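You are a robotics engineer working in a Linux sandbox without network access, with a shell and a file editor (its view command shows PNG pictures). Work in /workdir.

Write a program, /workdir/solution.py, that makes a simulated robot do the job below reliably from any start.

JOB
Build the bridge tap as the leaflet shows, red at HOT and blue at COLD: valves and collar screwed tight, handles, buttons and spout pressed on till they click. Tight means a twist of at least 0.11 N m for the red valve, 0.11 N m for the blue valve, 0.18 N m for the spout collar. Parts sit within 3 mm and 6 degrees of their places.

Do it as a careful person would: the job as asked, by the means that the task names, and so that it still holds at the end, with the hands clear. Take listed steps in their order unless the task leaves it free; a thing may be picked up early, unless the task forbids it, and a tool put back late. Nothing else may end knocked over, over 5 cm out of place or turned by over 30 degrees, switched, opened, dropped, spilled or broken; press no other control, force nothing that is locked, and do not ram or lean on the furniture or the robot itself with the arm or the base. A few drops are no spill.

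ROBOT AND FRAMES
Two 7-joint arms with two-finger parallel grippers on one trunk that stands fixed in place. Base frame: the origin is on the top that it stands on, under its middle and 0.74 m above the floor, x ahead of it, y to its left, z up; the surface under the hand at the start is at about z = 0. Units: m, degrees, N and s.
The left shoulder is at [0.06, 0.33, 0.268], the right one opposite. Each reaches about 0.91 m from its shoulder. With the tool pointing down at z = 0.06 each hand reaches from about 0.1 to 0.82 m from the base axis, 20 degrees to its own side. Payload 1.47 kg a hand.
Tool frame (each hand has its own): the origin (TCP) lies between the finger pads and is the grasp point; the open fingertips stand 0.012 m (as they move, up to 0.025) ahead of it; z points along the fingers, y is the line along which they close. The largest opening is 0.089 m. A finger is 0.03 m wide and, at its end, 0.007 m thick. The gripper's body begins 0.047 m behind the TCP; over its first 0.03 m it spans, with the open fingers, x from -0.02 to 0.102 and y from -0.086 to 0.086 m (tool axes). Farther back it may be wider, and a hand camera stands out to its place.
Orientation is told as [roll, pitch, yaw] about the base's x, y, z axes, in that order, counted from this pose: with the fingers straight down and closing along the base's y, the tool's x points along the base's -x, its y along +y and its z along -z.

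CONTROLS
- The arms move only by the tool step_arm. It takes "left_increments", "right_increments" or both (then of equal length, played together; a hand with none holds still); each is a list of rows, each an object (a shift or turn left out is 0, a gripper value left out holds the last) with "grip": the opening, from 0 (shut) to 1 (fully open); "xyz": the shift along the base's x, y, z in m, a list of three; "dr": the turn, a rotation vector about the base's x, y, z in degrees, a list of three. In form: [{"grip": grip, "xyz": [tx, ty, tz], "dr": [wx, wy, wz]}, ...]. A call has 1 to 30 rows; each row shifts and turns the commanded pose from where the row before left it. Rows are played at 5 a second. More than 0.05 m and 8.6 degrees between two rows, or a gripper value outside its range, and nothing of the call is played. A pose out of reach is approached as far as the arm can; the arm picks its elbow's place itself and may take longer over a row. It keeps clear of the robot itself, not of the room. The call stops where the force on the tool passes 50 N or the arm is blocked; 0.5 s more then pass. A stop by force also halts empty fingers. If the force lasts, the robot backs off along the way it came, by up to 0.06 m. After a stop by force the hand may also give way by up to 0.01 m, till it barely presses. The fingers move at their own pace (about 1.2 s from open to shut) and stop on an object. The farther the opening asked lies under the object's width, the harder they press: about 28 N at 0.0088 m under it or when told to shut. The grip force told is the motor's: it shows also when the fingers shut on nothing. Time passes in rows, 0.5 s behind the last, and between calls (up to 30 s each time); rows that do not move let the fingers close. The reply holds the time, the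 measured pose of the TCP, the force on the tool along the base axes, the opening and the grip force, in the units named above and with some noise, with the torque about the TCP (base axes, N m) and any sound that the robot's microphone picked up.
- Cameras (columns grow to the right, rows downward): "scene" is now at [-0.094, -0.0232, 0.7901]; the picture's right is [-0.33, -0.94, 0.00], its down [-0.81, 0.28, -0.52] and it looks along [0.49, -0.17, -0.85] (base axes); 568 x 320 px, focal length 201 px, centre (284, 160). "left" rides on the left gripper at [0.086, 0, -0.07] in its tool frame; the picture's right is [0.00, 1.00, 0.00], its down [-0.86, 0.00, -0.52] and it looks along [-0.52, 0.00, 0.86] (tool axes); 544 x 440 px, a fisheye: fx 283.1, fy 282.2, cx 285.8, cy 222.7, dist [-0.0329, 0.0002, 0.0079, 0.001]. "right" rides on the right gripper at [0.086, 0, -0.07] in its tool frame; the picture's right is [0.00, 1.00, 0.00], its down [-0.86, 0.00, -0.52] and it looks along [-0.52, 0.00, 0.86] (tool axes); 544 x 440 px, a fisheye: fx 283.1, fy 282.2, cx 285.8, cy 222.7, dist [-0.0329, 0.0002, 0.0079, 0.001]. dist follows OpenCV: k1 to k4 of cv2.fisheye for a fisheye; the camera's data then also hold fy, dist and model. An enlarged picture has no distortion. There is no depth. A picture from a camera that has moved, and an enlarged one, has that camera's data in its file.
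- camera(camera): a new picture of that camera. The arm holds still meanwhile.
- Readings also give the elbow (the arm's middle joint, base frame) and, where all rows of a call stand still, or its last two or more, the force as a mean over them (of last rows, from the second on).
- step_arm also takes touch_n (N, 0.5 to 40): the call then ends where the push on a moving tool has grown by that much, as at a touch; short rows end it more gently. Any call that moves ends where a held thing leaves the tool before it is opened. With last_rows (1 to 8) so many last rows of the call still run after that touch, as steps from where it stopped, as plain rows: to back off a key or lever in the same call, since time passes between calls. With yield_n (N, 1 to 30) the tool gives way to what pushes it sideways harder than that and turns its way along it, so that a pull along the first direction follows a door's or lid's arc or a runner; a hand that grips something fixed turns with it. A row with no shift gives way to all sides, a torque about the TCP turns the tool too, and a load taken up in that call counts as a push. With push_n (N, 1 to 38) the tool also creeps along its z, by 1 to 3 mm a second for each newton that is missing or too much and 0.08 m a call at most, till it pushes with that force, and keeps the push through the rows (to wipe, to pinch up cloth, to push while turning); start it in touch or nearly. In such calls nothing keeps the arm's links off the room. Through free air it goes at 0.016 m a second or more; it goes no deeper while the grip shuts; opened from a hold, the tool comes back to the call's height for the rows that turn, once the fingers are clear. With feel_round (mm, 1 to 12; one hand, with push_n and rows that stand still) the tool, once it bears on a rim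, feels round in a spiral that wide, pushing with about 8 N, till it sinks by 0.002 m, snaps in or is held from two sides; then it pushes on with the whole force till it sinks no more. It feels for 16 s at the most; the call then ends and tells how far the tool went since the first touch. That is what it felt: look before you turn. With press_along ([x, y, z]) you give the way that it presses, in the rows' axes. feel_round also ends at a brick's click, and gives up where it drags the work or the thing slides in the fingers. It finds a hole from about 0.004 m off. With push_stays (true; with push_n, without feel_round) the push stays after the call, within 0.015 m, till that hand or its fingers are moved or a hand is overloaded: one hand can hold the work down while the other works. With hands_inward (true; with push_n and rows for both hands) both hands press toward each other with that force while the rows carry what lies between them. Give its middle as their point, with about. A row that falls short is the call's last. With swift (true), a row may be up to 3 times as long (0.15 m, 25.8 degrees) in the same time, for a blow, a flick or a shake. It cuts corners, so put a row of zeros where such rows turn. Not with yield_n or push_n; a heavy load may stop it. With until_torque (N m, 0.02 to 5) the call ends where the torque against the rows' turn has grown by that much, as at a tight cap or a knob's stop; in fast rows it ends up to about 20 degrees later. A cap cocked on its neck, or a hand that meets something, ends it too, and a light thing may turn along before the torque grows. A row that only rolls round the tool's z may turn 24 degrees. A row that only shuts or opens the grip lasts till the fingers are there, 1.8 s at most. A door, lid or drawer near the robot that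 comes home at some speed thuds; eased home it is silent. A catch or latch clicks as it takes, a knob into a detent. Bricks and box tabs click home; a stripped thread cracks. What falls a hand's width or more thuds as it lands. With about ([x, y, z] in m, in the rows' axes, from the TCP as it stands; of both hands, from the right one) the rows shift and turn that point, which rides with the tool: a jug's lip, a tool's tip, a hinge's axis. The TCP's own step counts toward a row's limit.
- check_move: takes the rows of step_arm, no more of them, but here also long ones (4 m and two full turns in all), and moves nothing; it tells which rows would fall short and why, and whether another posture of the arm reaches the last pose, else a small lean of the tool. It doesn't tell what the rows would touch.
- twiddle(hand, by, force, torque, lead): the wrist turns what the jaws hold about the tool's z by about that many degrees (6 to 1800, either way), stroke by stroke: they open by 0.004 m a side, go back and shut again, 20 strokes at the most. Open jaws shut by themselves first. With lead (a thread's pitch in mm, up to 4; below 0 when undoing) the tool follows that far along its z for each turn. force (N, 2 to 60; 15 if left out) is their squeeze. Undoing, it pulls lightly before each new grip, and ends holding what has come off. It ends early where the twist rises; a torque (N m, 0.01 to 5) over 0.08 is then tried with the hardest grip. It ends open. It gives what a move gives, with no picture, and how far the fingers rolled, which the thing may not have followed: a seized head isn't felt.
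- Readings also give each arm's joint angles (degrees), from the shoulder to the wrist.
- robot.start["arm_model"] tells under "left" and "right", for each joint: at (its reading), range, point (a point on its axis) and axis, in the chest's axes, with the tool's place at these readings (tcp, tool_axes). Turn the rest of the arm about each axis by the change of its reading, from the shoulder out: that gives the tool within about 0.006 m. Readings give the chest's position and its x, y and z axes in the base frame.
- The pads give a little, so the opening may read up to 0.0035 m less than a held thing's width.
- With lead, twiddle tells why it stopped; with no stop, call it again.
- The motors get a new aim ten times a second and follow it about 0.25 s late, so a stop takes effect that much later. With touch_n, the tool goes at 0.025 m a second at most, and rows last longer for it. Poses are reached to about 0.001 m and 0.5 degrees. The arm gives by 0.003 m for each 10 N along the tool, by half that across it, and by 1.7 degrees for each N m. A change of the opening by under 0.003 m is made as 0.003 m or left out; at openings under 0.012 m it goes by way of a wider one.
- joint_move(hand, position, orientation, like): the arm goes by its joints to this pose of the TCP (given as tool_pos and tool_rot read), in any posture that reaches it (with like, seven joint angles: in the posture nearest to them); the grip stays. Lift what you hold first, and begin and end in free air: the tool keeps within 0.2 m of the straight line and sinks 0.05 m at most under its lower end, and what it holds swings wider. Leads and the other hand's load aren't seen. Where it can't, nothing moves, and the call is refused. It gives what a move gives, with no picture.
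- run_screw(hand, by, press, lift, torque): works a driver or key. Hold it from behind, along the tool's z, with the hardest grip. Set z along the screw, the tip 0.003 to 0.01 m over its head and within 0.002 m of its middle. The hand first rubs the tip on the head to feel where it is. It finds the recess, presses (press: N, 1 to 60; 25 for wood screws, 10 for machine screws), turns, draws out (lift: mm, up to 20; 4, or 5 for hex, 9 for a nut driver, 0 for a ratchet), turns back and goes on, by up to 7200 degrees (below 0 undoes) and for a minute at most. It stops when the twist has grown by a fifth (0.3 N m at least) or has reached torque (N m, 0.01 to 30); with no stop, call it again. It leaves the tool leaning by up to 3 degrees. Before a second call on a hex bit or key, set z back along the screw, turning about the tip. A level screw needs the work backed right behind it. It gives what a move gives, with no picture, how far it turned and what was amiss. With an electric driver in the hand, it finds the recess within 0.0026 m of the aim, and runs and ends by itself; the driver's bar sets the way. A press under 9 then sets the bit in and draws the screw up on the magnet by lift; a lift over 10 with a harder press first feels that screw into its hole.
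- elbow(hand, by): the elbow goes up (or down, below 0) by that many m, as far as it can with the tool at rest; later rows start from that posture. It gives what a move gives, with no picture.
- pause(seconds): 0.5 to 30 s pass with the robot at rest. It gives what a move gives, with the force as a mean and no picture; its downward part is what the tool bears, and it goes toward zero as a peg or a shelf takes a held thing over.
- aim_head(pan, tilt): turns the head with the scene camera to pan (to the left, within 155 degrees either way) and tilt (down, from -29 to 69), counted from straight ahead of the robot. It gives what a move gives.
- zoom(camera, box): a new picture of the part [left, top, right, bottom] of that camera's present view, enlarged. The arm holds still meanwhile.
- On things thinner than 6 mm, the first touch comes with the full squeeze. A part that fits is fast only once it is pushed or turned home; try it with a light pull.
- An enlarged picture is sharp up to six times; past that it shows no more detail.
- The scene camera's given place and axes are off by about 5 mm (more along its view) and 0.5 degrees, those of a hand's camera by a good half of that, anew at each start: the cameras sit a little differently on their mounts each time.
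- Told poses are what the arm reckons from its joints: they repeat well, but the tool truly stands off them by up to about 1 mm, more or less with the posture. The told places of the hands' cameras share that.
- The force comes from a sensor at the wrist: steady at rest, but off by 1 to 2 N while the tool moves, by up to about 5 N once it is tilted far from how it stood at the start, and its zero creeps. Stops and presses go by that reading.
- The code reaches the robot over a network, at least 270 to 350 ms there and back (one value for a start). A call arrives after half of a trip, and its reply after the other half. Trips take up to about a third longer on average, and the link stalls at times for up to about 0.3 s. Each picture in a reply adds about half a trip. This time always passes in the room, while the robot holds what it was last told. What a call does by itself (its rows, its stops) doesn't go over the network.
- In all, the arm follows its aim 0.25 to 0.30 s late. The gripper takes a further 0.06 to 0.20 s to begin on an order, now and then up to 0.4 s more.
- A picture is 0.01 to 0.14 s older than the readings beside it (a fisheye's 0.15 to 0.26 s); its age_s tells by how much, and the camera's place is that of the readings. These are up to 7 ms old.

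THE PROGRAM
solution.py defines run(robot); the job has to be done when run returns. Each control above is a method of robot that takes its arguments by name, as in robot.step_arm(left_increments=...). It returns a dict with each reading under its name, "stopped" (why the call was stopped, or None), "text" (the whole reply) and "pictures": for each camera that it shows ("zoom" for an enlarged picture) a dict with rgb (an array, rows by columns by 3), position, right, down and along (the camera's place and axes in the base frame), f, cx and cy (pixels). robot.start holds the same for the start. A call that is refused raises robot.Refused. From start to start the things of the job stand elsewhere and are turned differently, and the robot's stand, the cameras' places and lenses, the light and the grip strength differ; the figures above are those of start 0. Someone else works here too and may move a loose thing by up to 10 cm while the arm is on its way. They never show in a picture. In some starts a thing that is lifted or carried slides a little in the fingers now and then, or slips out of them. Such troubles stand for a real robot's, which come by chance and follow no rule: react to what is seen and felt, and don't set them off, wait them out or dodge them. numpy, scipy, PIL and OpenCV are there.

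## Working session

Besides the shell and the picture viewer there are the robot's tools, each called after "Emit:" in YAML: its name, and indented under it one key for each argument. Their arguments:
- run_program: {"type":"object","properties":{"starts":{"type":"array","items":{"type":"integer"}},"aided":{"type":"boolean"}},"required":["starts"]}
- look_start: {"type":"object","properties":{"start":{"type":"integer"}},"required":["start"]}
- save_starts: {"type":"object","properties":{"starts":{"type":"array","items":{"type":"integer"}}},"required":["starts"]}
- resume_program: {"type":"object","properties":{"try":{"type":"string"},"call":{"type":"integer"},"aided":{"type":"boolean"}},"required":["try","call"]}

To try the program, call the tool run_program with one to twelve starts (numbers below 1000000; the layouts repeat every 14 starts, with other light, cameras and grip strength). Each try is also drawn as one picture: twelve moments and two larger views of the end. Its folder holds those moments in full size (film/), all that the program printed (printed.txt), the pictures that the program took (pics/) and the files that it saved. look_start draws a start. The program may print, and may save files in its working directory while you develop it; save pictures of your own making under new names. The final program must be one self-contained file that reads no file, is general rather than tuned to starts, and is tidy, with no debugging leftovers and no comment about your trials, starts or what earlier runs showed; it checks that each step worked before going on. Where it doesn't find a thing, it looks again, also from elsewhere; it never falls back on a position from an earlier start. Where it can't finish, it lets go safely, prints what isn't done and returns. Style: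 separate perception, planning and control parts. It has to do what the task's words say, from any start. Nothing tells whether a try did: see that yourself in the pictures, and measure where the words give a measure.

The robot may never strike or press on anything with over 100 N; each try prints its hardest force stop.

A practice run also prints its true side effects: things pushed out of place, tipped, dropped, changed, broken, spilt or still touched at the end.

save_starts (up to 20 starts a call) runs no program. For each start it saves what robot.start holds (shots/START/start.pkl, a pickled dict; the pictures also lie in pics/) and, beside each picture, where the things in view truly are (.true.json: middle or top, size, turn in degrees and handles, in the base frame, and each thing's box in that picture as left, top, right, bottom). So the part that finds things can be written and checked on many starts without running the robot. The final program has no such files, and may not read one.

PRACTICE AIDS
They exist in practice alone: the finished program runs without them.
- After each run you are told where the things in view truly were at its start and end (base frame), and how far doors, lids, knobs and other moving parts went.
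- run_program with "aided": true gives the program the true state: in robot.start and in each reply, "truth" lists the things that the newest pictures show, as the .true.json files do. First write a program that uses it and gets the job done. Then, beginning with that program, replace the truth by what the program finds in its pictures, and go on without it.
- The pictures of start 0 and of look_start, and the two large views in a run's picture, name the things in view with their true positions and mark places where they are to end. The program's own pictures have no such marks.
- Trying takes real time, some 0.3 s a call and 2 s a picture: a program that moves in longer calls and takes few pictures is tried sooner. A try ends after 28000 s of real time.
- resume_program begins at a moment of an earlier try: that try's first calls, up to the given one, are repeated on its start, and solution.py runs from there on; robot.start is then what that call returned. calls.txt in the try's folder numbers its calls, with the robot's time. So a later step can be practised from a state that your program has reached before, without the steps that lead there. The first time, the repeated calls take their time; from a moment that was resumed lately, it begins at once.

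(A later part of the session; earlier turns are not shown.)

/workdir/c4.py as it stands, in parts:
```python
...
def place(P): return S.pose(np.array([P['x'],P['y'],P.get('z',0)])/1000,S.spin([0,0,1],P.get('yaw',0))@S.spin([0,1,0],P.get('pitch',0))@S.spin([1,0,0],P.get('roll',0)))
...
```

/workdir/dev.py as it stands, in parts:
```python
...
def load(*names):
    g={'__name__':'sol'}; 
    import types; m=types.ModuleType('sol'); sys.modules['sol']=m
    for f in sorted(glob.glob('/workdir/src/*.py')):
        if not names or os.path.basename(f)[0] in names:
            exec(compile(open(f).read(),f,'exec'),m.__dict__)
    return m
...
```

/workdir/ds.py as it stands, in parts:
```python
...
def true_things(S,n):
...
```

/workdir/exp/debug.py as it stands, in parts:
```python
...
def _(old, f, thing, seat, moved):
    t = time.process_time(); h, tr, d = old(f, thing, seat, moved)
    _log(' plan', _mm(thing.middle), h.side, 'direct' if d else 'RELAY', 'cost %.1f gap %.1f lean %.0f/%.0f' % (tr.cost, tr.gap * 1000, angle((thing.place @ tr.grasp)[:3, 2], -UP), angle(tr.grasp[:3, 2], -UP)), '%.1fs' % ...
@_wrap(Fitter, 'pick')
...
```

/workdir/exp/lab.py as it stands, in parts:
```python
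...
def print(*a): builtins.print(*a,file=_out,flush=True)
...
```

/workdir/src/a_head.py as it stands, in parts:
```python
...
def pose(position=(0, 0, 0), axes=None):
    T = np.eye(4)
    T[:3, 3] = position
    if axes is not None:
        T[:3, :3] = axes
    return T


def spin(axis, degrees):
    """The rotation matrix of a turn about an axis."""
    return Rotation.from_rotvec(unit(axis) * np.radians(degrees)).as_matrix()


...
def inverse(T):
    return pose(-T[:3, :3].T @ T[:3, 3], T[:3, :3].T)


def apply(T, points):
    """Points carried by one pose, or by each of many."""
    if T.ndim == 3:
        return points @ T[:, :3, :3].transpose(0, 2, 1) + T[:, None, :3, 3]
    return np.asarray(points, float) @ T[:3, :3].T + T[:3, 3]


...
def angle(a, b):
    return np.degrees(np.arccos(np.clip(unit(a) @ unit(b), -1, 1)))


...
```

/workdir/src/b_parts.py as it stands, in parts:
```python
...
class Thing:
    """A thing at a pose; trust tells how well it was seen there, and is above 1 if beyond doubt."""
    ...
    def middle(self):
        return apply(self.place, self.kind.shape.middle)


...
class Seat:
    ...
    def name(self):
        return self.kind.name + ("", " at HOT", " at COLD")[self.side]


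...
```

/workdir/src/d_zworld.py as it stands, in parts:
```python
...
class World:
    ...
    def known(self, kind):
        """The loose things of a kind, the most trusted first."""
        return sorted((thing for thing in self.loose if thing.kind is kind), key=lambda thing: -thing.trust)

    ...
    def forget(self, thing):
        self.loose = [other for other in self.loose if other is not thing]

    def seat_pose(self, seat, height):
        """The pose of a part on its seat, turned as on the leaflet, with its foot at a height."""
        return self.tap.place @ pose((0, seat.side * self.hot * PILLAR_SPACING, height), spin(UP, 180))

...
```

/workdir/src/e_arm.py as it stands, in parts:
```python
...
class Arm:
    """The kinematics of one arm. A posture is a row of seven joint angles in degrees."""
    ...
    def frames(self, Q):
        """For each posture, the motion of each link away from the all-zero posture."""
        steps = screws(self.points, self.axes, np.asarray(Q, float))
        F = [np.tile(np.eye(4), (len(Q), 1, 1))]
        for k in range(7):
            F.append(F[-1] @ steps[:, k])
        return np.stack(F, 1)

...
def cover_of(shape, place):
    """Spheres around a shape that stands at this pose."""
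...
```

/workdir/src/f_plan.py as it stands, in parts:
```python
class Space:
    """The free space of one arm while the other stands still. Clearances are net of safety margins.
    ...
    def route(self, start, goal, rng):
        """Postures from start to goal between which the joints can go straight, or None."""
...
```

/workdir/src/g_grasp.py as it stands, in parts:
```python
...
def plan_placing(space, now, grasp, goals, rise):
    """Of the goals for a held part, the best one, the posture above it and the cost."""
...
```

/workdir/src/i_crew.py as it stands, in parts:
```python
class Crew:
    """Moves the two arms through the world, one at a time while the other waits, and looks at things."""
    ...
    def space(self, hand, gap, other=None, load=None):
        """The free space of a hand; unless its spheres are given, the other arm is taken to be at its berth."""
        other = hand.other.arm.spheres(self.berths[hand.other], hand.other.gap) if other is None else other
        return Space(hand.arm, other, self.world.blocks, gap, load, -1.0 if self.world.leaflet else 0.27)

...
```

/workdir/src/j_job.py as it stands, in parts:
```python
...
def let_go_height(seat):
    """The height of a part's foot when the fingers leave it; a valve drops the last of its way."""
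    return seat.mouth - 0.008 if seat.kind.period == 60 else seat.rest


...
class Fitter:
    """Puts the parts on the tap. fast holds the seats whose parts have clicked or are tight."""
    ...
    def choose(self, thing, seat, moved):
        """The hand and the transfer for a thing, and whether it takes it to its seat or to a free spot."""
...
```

```bash
cd /workdir && export OMP_NUM_THREADS=1 OPENBLAS_NUM_THREADS=1; cat > jm.py <<'EOF'
import re,sys,glob,numpy as np,pickle
from dev import *
S=load()
np.set_printoptions(precision=2,suppress=True,linewidth=200)
st=pickle.load(open('shots/1/start.pkl','rb'))
arms={s[0]:S.Arm(st['arm_model'][s],S.pose(st['chest position'],np.transpose(st['chest axes']))) for s in S.HANDS}
rows=[]
for f in sorted(sum([glob.glob('runs/%s*/moves.txt'%a) for a in sys.argv[1:]],[])):
    for l in open(f):
        p=l.split()
        if p[2]!='join': continue
        b=re.findall(r'\[([^\]]*)\]',l); like=np.array(b[0].split(),float); got=np.array(b[5].split(),float)
        rows.append((f,p[0],p[3],like,got))
pickle.dump(rows,open('jm.pkl','wb'))
print(len(rows))
for f,n,h,like,got in rows:
    d=np.abs(like-got).max()
    if d>15 or like[1]<-70:
        a=arms[h]; F=a.frames([like,got]); el=[S.apply(F[k,3],a.points[3]) for k in (0,1)]; wr=S.apply(F[0,5],a.points[5])
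        print('BAD' if d>15 else 'ok ',f[5:17],n,h,like,got if d>15 else '','elbow',el[0],el[1] if d>15 else '','wrist',wr)
EOF
python3 jm.py 023
```

```text
444
ok  023_start1/m 56 r [  77.  -77.  -62.  137.  -38.  121. -132.]  elbow [ 0.04 -0.61  0.36]  wrist [ 0.34 -0.45  0.45]
ok  023_start1/m 59 r [  91.  -84.  -41.  140.  -30.  143. -151.]  elbow [ 0.1  -0.62  0.34]  wrist [ 0.28 -0.38  0.53]
BAD 023_start1/m 79 r [ 30. -84. -19. 139.  15.  67. -35.] [-35. -64. -12. 133.  58. 105. -75.] elbow [-0.18 -0.49  0.35] [-0.14 -0.2   0.44] wrist [ 0.07 -0.45  0.59]
ok  023_start1/m 84 r [ -6. -72.  -4. 105.  60. 112. -36.]  elbow [-0.2  -0.31  0.41]  wrist [-0.08 -0.34  0.74]
ok  023_start1/m 85 r [  2. -74.  -2.  98.  60. 114. -27.]  elbow [-0.21 -0.34  0.4 ]  wrist [-0.14 -0.35  0.74]
ok  023_start1/m 86 r [  9. -76.   0.  91.  61. 116. -17.]  elbow [-0.21 -0.37  0.39]  wrist [-0.19 -0.37  0.74]
ok  023_start1/m 87 r [ 16. -78.   2.  84.  62. 118.  -8.]  elbow [-0.21 -0.4   0.38]  wrist [-0.25 -0.4   0.73]
ok  023_start1/m 88 r [ 16. -78.  11.  82.  53. 117. -17.]  elbow [-0.21 -0.4   0.38]  wrist [-0.28 -0.35  0.72]
BAD 023_start1/m 89 r [ 16. -78.  21.  79.  44. 116. -26.] [ 71. -38.  55.  82. -16. 101.  20.] elbow [-0.21 -0.39  0.38] [-0.03 -0.46  0.52] wrist [-0.32 -0.3   0.7 ]
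BAD 023_start1/m 90 r [ 16. -78.  30.  77.  36. 115. -36.] [ 60. -33.  68.  79. -21. 108.  10.] elbow [-0.21 -0.38  0.37] [-0.05 -0.43  0.52] wrist [-0.35 -0.25  0.67]
BAD 023_start1/m 91 r [ 13. -80.  37.  81.  34. 112. -27.] [ 51. -32.  73.  82. -21. 105.  18.] elbow [-0.22 -0.36  0.36] [-0.07 -0.41  0.52] wrist [-0.35 -0.19  0.64]
BAD 023_start1/m 92 r [ 10. -82.  43.  85.  32. 108. -19.] [ 41. -33.  78.  86. -19. 102.  24.] elbow [-0.23 -0.34  0.35] [-0.09 -0.39  0.52] wrist [-0.34 -0.13  0.6 ]
BAD 023_start1/m 231 l [ 41. -49. -10. 127. -64.  64. -54.] [102. -65. -23. 126. -96. 112. -47.] elbow [-0.08  0.46  0.5 ] [0.13 0.57 0.44] wrist [0.2  0.29 0.64]
BAD 023_start4/m 61 r [ 36. -51.  11.  98. -10.  72.  42.] [ 75. -46.   6.  95. -42.  85.  64.] elbow [-0.1  -0.44  0.49] [ 0.01 -0.5   0.51] wrist [ 0.01 -0.27  0.78]
ok  023_start4/m 63 r [ 67. -71.  24.  78.  17.  23.  13.]  elbow [-0.06 -0.56  0.41]  wrist [-0.2  -0.55  0.73]
ok  023_start4/m 66 r [  0. -76. 111. 100.  13.  78.  40.]  elbow [-0.23 -0.28  0.32]  wrist [-0.28  0.05  0.2 ]
ok  023_start4/m 67 r [-17. -95.  99. 114.   7.  79.  97.]  elbow [-0.2  -0.2   0.23]  wrist [-0.03  0.11  0.19]
ok  023_start4/m 89 r [  4. -89.  94.  86.  -5. 103.  84.]  elbow [-0.24 -0.3   0.27]  wrist [-0.36  0.03  0.25]
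ok  023_start4/m 90 r [ 29. -83.  88.  71. -17. 116.  69.]  elbow [-0.22 -0.43  0.31]  wrist [-0.52 -0.25  0.34]
BAD 023_start4/m 91 r [ 46. -82.  50.  86.   2. 122.  75.] [ 66. -42.  80.  84. -22. 130. 114.] elbow [-0.17 -0.51  0.34] [-0.06 -0.48  0.49] wrist [-0.4  -0.38  0.57]
BAD 023_start4/m 92 r [ 63. -82.  13. 102.  21. 127.  80.] [118. -61.  28. 104.  -1. 118. 129.] elbow [-0.08 -0.58  0.36] [ 0.15 -0.55  0.45] wrist [-0.13 -0.5   0.7 ]
ok  023_start4/m 150 r [ 51. -75. -31. 136. -41. 126.   6.]  elbow [-0.09 -0.56  0.39]  wrist [ 0.19 -0.46  0.58]
ok  023_start4/m 151 r [ 72. -88. -24. 158. -44. 135. 143.]  elbow [-0.01 -0.61  0.33]  wrist [ 0.16 -0.36  0.5 ]
ok  023_start4/m 157 r [ 61. -81. -30. 143. -42. 131.  54.]  elbow [-0.05 -0.59  0.36]  wrist [ 0.19 -0.43  0.55]
ok  023_start4/m 158 r [ 45. -71. -34. 128. -40. 123. -38.]  elbow [-0.11 -0.54  0.4 ]  wrist [ 0.18 -0.5   0.6 ]
ok  023_start4/m 161 l [  16.  -83.  -69.  118.  -46.  124. -121.]  elbow [-0.2   0.46  0.32]  wrist [-0.01  0.73  0.43]
BAD 023_start4/m 200 l [ 83. -95.   9. 139. -28. 128.  64.] [ 72.  80. 172. 140.  28. 128. -92.] elbow [0.02 0.62 0.29] [0.14 0.06 0.37] wrist [-0.01  0.44  0.59]
ok  023_start4/m 423 r [ 51. -75. -31. 136. -41. 126.   6.]  elbow [-0.09 -0.56  0.39]  wrist [ 0.19 -0.46  0.58]
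ok  023_start4/m 424 r [ 72. -88. -24. 158. -44. 135. 143.]  elbow [-0.01 -0.61  0.33]  wrist [ 0.16 -0.36  0.5 ]
```

```bash
cd /workdir && cat t12.py ds.py lay.py ed.py
```

```text
"""planning on the true layouts"""
from ds import *; import time
S=load(*'abcdefg'); TAPS={**{n:(0.23,-0.05,0) for n in (1,4,6,10)},**{n:(0.23,-0.25,0) for n in (2,7,9,11,12,13)},5:(0.23,-0.15,0),**{n:(0.3394,-0.297,45) for n in (0,3,8)}}
def setup(n):
    st=pickle.load(open(f'shots/{n}/start.pkl','rb')); ch=S.pose(st['chest position'],np.array(st['chest axes']).T)
    A=[S.Arm(st['arm_model'][h],ch) for h in S.HANDS]; Q=[np.array(st[h+'_joint angles']) for h in S.HANDS]; p=st['pictures']['scene']
    table=S.find_table(S.View(p,told(p),np.vstack([a.spheres(q,0.088) for a,q in zip(A,Q)])),np.array([a.shoulder for a in A]))
    w=S.World(table); TT=true_things(S,n); w.leaflet=[t for t in TT if t.kind is S.LEAFLET][0]; w.loose=[t for t in TT if t is not w.leaflet]
    x,y,a=TAPS[n]; w.tap=S.Thing(S.TAP,S.pose((x,y,0),S.spin(S.UP,a))); w.hot=1
    B=[S.plan_berth(S.Space(A[k],A[1-k].spheres(Q[1-k],.088),table.blocks(),.088,floor=0.27),Q[k],table,np.array([A[1-k].shoulder,table.place[:3,3]])) for k in (0,1)]
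    return w,A,B
if __name__=='__main__':
  for n in [int(a) for a in sys.argv[1:]]:
    w,A,B=setup(n); print(n,'berths',[A[k].tool([B[k]])[0][:2,3].round(2).tolist() for k in (0,1)]); out=[]
    sp=lambda k,gap: S.Space(A[k],A[1-k].spheres(B[1-k],0),w.blocks,gap)
    for seat in S.SEATS:
        t0=time.time(); th=w.known(seat.kind)[0]; h=max(seat.rest,seat.mouth-0.008) if seat.kind.period==60 else seat.rest
        goals=S.alike(seat.kind,w.seat_pose(seat,h)); s=''; H=seat.kind.holds[0]
        for play in S.PLAYS:
            P=[S.plan_transfer(sp(k,H.width+play),B[k],th,H,goals,seat.mouth+0.035-h) for k in (0,1)]
            s+=' '+'/'.join('%.1f'%p.cost for p in P); p=min(P,key=lambda p:p.cost)
            if np.isfinite(p.cost): s+='@%.0f,%.0f'%(S.angle((th.place@p.grasp)[:3,2],-S.UP),S.angle(p.grasp[:3,2],-S.UP)); break
        else:
            spots=S.free_spots(w.table,S.Obstacles(S.blocks_of(w.things)+S.MAST.blocks),w.tap.place[:3,3],th.middle); g=next(S.put_downs(seat.kind,spots))
            s+=' RELAY '+' '.join('%.1f'%S.plan_transfer(sp(k,hh.width+0.007),B[k],th,hh,g,0.05).cost for hh in seat.kind.holds for k in (0,1))
        w.forget(th); T=w.seat_pose(seat,seat.rest); w.mounted[seat]=S.Thing(seat.kind,T)
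        if seat.pitch:
            z=0.0215 if seat.kind.period else 0.010; g=H.least
            grips=[T@S.turned(S.UP,a+15)@S.pose(S.UP*(z+S.fingertip(g)),S.TOOL_DOWN) for a in range(0,360,60)]
            R=[S.plan_strokes(sp(k,H.width+0.009),B[k],np.array(grips)) for k in (0,1)]; s+=' str %s'%[r and r[2] for r in R]
        w.mounted[seat].place=w.seat_pose(seat,seat.home)
        out.append(seat.kind.name.split()[-1]+s+' %.0fs'%(time.time()-t0))
    print('   '+' | '.join(out),flush=True)
"""survey dataset helpers"""
from dev import *; import json
def truth(n):
    T={}
    for f in glob.glob(f'/workdir/shots/{n%14}/pics/*.true.json'):
        for t in json.load(open(f))['things']:
            T[(t['name'],tuple(t.get('centre',t.get('top'))))]=t
    return list(T.values())
def logof(n,run='021'): return pickle.load(open(f'/workdir/runs/{run}_start{n}/log.pkl','rb'))
def view(S,e,mount=None):
    mount=e['mount'] if mount is None else mount
    return S.View(e,e['tool']@mount,e['body'],[(S.fingers_shape(e['gap'] if e['gap']>0.001 else -0.0014),e['tool'])])
def kinds(S): return {k.name:k for k in vars(S).values() if isinstance(k,S.Kind)}
def true_things(S,n):
    K=kinds(S); out=[]; seen=[]
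    for t in truth(n):
        k=K[t['name']]; c=np.array(t['centre']); R=S.spin(S.UP,t['yaw'])
        if k in (S.RED_VALVE,S.BLUE_VALVE):
            R=R@S.spin((1,0,0),t['tilt']); T=S.pose(c-R[:,2]*0.033,R)
        elif k is S.SPOUT:
            R=S.spin(S.UP,t['yaw']-90); T=S.pose(np.array([c[0],c[1],0.010])-R[:,0]*0.053,R@S.spin((0,1,0),2))
        else:
            if k is S.SPOUT_BLOCK: R=S.spin(S.UP,t['yaw']-90)
            if k is S.LEAFLET: R=S.spin(S.UP,t['yaw']+90)
            T=S.pose([c[0],c[1],0],R)
        out.append(S.Thing(k,T))
    return out
def stations(S,n):
    D=logof(n); M=pickle.load(open('/workdir/mounts.pkl','rb')); table=S.Table(D['table'][0],*(2*D['table'][1])); V=[]
    for st in range(4):
        E=[e for e in D['log'] if e['tag']=='tile%d'%st]
        v=S.stitched([view(S,e,M[n,e['hand']]) for e in E]); px=v.project(table.cells(0.02)); v.ground=v.commonest_tone(px[v.sees(px)]); V.append(v)
    return table,V
import json,glob,pickle
for s in range(14):
    T={}
    for f in glob.glob(f'shots/{s}/pics/*.true.json'):
        for t in json.load(open(f))['things']:
            T[(t['name'],tuple(t.get('centre',t.get('top'))))]=t
    d=pickle.load(open(f'shots/{s}/start.pkl','rb'))
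    print('---',s,d['left_tool_pos'],d['right_tool_pos'],d['head pan, tilt'],d['chest position'], d['pictures']['scene']['position'])
    for k,t in sorted(T.items()):
        print('  ',k[0],k[1],t['size'],t['yaw'],t['tilt'],t['foot_top_z'],{a:b for a,b in t.items() if a not in('name','centre','size','yaw','tilt','foot_top_z','box')})
def sub(f,a,b,n=1):
    f='/workdir/src/'+f; s=open(f).read(); assert s.count(a)>=1,(f,a); open(f,'w').write(s.replace(a,b) if n==0 else s.replace(a,b,n))
def between(f,a,b,new):
    f='/workdir/src/'+f; s=open(f).read(); i=s.index(a); j=s.index(b,i+1) if b else len(s); open(f,'w').write(s[:i]+new+s[j:])
```

```bash
cd /workdir && export OMP_NUM_THREADS=1 OPENBLAS_NUM_THREADS=1; cat > t22.py <<'EOF'
"""planning on the true layouts with the real Crew/Fitter"""
from ds import *; import time,types
np.set_printoptions(precision=2,suppress=True,linewidth=220)
S=load(); TAPS={**{n:(0.23,-0.05,0) for n in (1,4,6,10)},**{n:(0.23,-0.25,0) for n in (2,7,9,11,12,13)},5:(0.23,-0.15,0),**{n:(0.3394,-0.297,45) for n in (0,3,8)}}
def setup(n):
    c=S.Crew(types.SimpleNamespace(start=pickle.load(open(f'shots/{n}/start.pkl','rb')))); w=c.world
    TT=true_things(S,n); w.leaflet=[t for t in TT if t.kind is S.LEAFLET][0]; w.loose=[t for t in TT if t is not w.leaflet]
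    x,y,a=TAPS[n]; w.tap=S.Thing(S.TAP,S.pose((x,y,0),S.spin(S.UP,a))); w.hot=1
    for h in c.hands: put(h,c.berths[h])
    return c,S.Fitter(c)
def put(h,q): h.link.readings[h.side+'_joint angles']=list(q)
EX=[0]; _ex=S.Space.explore
def ex(s,*a): EX[0]+=1; return _ex(s,*a)
S.Space.explore=ex
def go(c,h,q,gap,load=None):
    put(h.other,c.berths[h.other]); EX[0]=0
    way=c.space(h,gap,None,load).route(h.joints,q,c.rng); s='NOWAY' if way is None else ('RRT' if EX[0] else 'ok')+'%.1f'%sum(np.abs(b-a)@S.JOINT_SWEEP for a,b in zip(way,way[1:]))
    put(h,q); F=h.arm.frames([q])[0]
    return '%s e%s w%s %s'%(np.round(q).astype(int),S.apply(F[3],h.arm.points[3]),S.apply(F[5],h.arm.points[5]),s)
if __name__=='__main__':
  ONLY=os.environ.get('ONLY','')
  for n in [int(a) for a in sys.argv[1:]]:
    c,f=setup(n); w=c.world; print('--',n,'berths',[np.round(c.berths[h]).astype(int) for h in c.hands])
    for seat in S.SEATS:
      th=w.known(seat.kind)[0]; moved=False
      for rep in range(3 if ONLY in seat.name and (ONLY!='valve' or seat.pitch) else 0):
        t0=time.time(); h,tr,direct=f.choose(th,seat,moved); dt=time.time()-t0
        a=go(c,h,tr.posture,tr.gap); w.forget(th); hgt=seat.let_go if hasattr(seat,'let_go') else S.let_go_height(seat)
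        goal,q,_=S.plan_placing(c.space(h,tr.gap),h.joints,tr.grasp,tr.goals,seat.mouth+S.CLEAR-hgt if direct else S.HOVER)
        b=go(c,h,q,tr.hold.width,S.cover_of(th.kind.shape,S.inverse(tr.grasp)))
        print('%-11s'%seat.kind.name[:11],th.middle[:2],h.side[0],'D' if direct else 'RELAY','%.1f'%tr.cost,'%.0f/%.0f'%(S.angle((th.place@tr.grasp)[:3,2],-S.UP),S.angle((goal@tr.grasp)[:3,2],-S.UP)),'%.0fs'%dt,a if os.environ.get('V') else a.split()[-1],'->',b,flush=True)
        if direct: break
        th=S.Thing(th.kind,goal); w.loose.append(th); moved=True
      w.forget(th); w.mounted[seat]=S.Thing(seat.kind,w.seat_pose(seat,seat.home))
EOF
(ONLY=valve python3 t22.py 0 1 2 3 4 5 6 > o1.txt 2>&1 & ONLY=valve python3 t22.py 7 8 9 10 11 12 13 > o2.txt 2>&1; wait); cat o1.txt o2.txt
```

```text
-- 0 berths [array([105, -44,  34, 116,  23, 102, 151]), array([-60, -32,   0, 118,   0,  94,   0])]
red valve   [ 0.17 -0.21] r D 7.2 47/45 0s ok4.6 -> [ 65 -16  -7 146 -30  88 -30] e[ 0.05 -0.36  0.56] w[ 0.21 -0.09  0.4 ] RRT4.2
blue valve  [ 0.14 -0.07] r RELAY 0.9 15/15 2s ok0.7 -> [  8   7  -2 137  25  39  69] e[ 0.15 -0.32  0.55] w[ 0.41 -0.29  0.32] ok1.6
blue valve  [ 0.47 -0.24] r D 1.8 15/75 1s ok0.9 -> [ 33  20  -3 121 -44 103 152] e[ 0.19 -0.25  0.53] w[ 0.43 -0.12  0.31] ok1.5
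-- 1 berths [array([  28,  -51,  -38,  115,  -30,  107, -142]), array([  36,  -67,  -38,  113,  -42,  121, -126])]
red valve   [0.11 0.09] r D 3.7 0/90 1s ok2.3 -> [-17 -95  99 114   7  79  97] e[-0.2  -0.2   0.23] w[-0.04  0.11  0.18] RRT4.9
blue valve  [0.12 0.19] r D 3.0 0/90 1s NOWAY -> [ 15  31   1 117  30 119  16] e[ 0.25 -0.28  0.49] w[ 0.49 -0.21  0.25] RRT2.4
-- 2 berths [array([  28,  -64,  -28,  123,  -28,  115, -132]), array([-61, -33,  -9, 118,  -5,  95,   6])]
red valve   [0.12 0.01] l D 4.1 15/90 1s ok2.3 -> [ 36  24   5 130  94  86  26] e[0.19 0.23 0.51] w[0.36 0.08 0.24] ok1.7
blue valve  [0.18 0.08] l D 2.3 30/60 1s ok1.4 -> [  49   50   14   68   52   74 -113] e[0.22 0.13 0.42] w[ 0.39 -0.17  0.32] ok2.4
-- 3 berths [array([102, -46,  35, 116,  25, 103, 149]), array([-59, -33, -11, 118,  -6,  95,   7])]
red valve   [ 0.22 -0.18] l RELAY 1.9 15/15 2s RRT3.9 -> [ 46  49   4  73  13  53 107] e[0.24 0.14 0.42] w[ 0.45 -0.11  0.31] RRT3.3
red valve   [ 0.48 -0.22] r D 1.9 15/75 1s ok1.8 -> [ -1  24  10 113  13 116  13] e[ 0.23 -0.32  0.51] w[ 0.51 -0.27  0.32] ok1.4
blue valve  [ 0.14 -0.06] r RELAY 1.7 15/15 2s ok2.0 -> [  6  15   3 125  15  50  43] e[ 0.18 -0.32  0.54] w[ 0.46 -0.27  0.33] ok1.5
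blue valve  [ 0.48 -0.22] r D 1.7 0/90 1s ok0.8 -> [ 22  41   2  99 -39 124 -23] e[ 0.27 -0.24  0.46] w[ 0.53 -0.13  0.24] ok1.8
-- 4 berths [array([  33,  -65,  -39,  113,  -40,  119, -128]), array([  29,  -62,  -39,  114,  -38,  116, -131])]
red valve   [0.12 0.17] r D 3.7 0/90 1s ok2.3 -> [-16 -95  99 114   7  79  97] e[-0.2  -0.2   0.23] w[-0.04  0.11  0.18] RRT6.6
blue valve  [0.26 0.23] r D 2.2 15/75 1s RRT4.8 -> [ 42  29  -5 105  10 121   5] e[ 0.2  -0.21  0.5 ] w[ 0.44 -0.03  0.32] ok1.4
-- 5 berths [array([  22,  -68,  -28,  122,  -31,  119, -125]), array([101, -54,  22, 125,  18, 107, 150])]
red valve   [0.21 0.04] r D 0.8 0/0 1s RRT2.9 -> [ 58 -28   0 149   0  59 113] e[ 0.01 -0.41  0.55] w[ 0.19 -0.12  0.44] ok0.6
blue valve  [0.13 0.09] r D 1.8 15/75 1s ok1.7 -> [ 29  20   0 119  -1 116   0] e[ 0.19 -0.26  0.53] w[ 0.44 -0.12  0.32] ok1.6
-- 6 berths [array([   9,  -69,  -28,  122,  -31,  120, -124]), array([  35,  -65,  -39,  113,  -41,  119, -127])]
red valve   [0.08 0.14] r D 2.3 15/75 1s RRT3.0 -> [ 39   7 -11 141  73  85  32] e[ 0.13 -0.28  0.55] w[ 0.35 -0.17  0.31] RRT1.8
blue valve  [0.05 0.22] l D 3.8 60/30 1s RRT3.0 -> [ 61  -4   2 136  42  33 100] e[0.07 0.3  0.56] w[0.21 0.03 0.39] RRT3.9
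-- 7 berths [array([  29,  -44,  -34,  116,  -23,  102, -151]), array([-75, -32,   0, 118,   0,  94,   0])]
red valve   [ 0.13 -0.07] l D 2.3 0/90 1s ok2.1 -> [ 45  16  -1 142 113  81  20] e[0.15 0.24 0.54] w[0.3  0.1  0.25] RRT1.6
blue valve  [ 0.15 -0.  ] l RELAY 0.9 0/0 1s ok1.9 -> [ 79  10   7 133  -2  37   4] e[0.07 0.23 0.55] w[ 0.09 -0.04  0.32] ok1.0
blue valve  [ 0.09 -0.12] l D 1.9 15/75 1s ok0.7 -> [  58   38   -1   94   91   67 -130] e[0.18 0.14 0.47] w[ 0.34 -0.11  0.29] RRT2.3
-- 8 berths [array([ 82, -58,  39, 114,  35, 112, 135]), array([-61, -33,  -9, 118,  -5,  95,   6])]
red valve   [ 0.19 -0.21] l RELAY 1.4 15/15 3s RRT3.1 -> [ 72  24  -9 112 -14  50 119] e[0.12 0.17 0.51] w[ 0.26 -0.09  0.32] RRT1.3
red valve   [ 0.33 -0.1 ] l D 1.8 0/90 1s ok0.8 -> [ 44  34   0 112  98  85  33] e[0.21 0.18 0.48] w[0.39 0.01 0.24] ok1.7
blue valve  [ 0.09 -0.15] r D 1.6 30/30 7s ok2.1 -> [ 22 -17  -8 143 -34  67 -58] e[ 0.03 -0.35  0.56] w[ 0.34 -0.26  0.43] ok1.6
-- 9 berths [array([  22,  -61,  -27,  124,  -25,  113, -137]), array([ -31,  -44,  -34,  116,  -23,  102, -151])]
red valve   [ 0.16 -0.07] r D 7.7 30/90 3s ok4.1 -> [ 58  39  -5 101  -7 130  -8] e[ 0.18 -0.14  0.46] w[0.36 0.08 0.25] RRT4.1
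blue valve  [0.22 0.  ] r RELAY 0.8 0/0 1s ok1.9 -> [ 36   6  -1 139   0  35  80] e[ 0.13 -0.28  0.55] w[ 0.34 -0.13  0.32] ok0.9
blue valve  [ 0.39 -0.08] r D 1.7 0/90 1s ok0.6 -> [ -4  28 -17 122  13 122  -1] e[ 0.24 -0.36  0.5 ] w[ 0.46 -0.47  0.25] ok2.2
-- 10 berths [array([  54,  -68,  -38,  112,  -43,  123, -124]), array([  28,  -61,  -39,  114,  -38,  115, -132])]
red valve   [0.14 0.14] r D 2.4 15/75 1s ok2.6 -> [ 39   7 -11 141  73  85  32] e[ 0.13 -0.28  0.55] w[ 0.35 -0.17  0.31] ok1.9
blue valve  [0.28 0.29] r RELAY 0.8 0/0 4s ok2.4 -> [ 66  26 -13 110   8  45  28] e[ 0.14 -0.18  0.51] w[0.33 0.05 0.32] ok1.1
blue valve  [0.38 0.11] r D 1.6 15/75 1s ok0.9 -> [ 49  29 -12 105  11 121   2] e[ 0.19 -0.2   0.5 ] w[ 0.44 -0.02  0.32] ok1.6
-- 11 berths [array([  33,  -66,  -28,  123,  -29,  118, -128]), array([-60, -32,   0, 118,   0,  94,   0])]
red valve   [ 0.1  -0.07] l D 2.9 30/60 1s NOWAY -> [  49   10   -1  127   74   63 -131] e[0.13 0.25 0.55] w[0.32 0.04 0.35] NOWAY
blue valve  [ 0.12 -0.01] r D 4.7 15/90 1s ok2.3 -> [-54   6 -25 158  37 105   8] e[ 0.09 -0.4   0.55] w[ 0.11 -0.58  0.25] ok2.9
-- 12 berths [array([  18,  -59,  -26,  124,  -24,  111, -140]), array([ -31,  -44,  -34,  116,  -23,  102, -151])]
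red valve   [ 0.24 -0.08] r RELAY 1.1 15/15 1s ok2.4 -> [ 44   5  -9 137  -9  51 -25] e[ 0.12 -0.28  0.56] w[ 0.35 -0.13  0.33] ok0.8
red valve   [ 0.38 -0.14] r D 1.7 0/90 1s ok0.9 -> [ 44  38  -8 103   9 130   1] e[ 0.23 -0.18  0.47] w[ 0.46 -0.03  0.25] ok2.0
blue valve  [0.14 0.05] r D 3.0 30/60 0s ok1.3 -> [  -9  -24  -47  156   20   89 -145] e[-0.03 -0.35  0.55] w[ 0.19 -0.55  0.35] ok2.5
-- 13 berths [array([  18,  -66,  -28,  123,  -29,  117, -129]), array([-46, -33,  -9, 118,  -5,  95,   6])]
red valve   [ 0.12 -0.01] l D 2.3 30/60 1s ok2.3 -> [  49   10   -1  127   74   63 -131] e[0.13 0.25 0.55] w[0.32 0.04 0.35] ok1.0
blue valve  [0.13 0.06] l D 4.1 33/60 1s ok1.5 -> [  63   32   -1   98   81   52 -119] e[0.15 0.15 0.49] w[ 0.3  -0.12  0.33] RRT2.5
```

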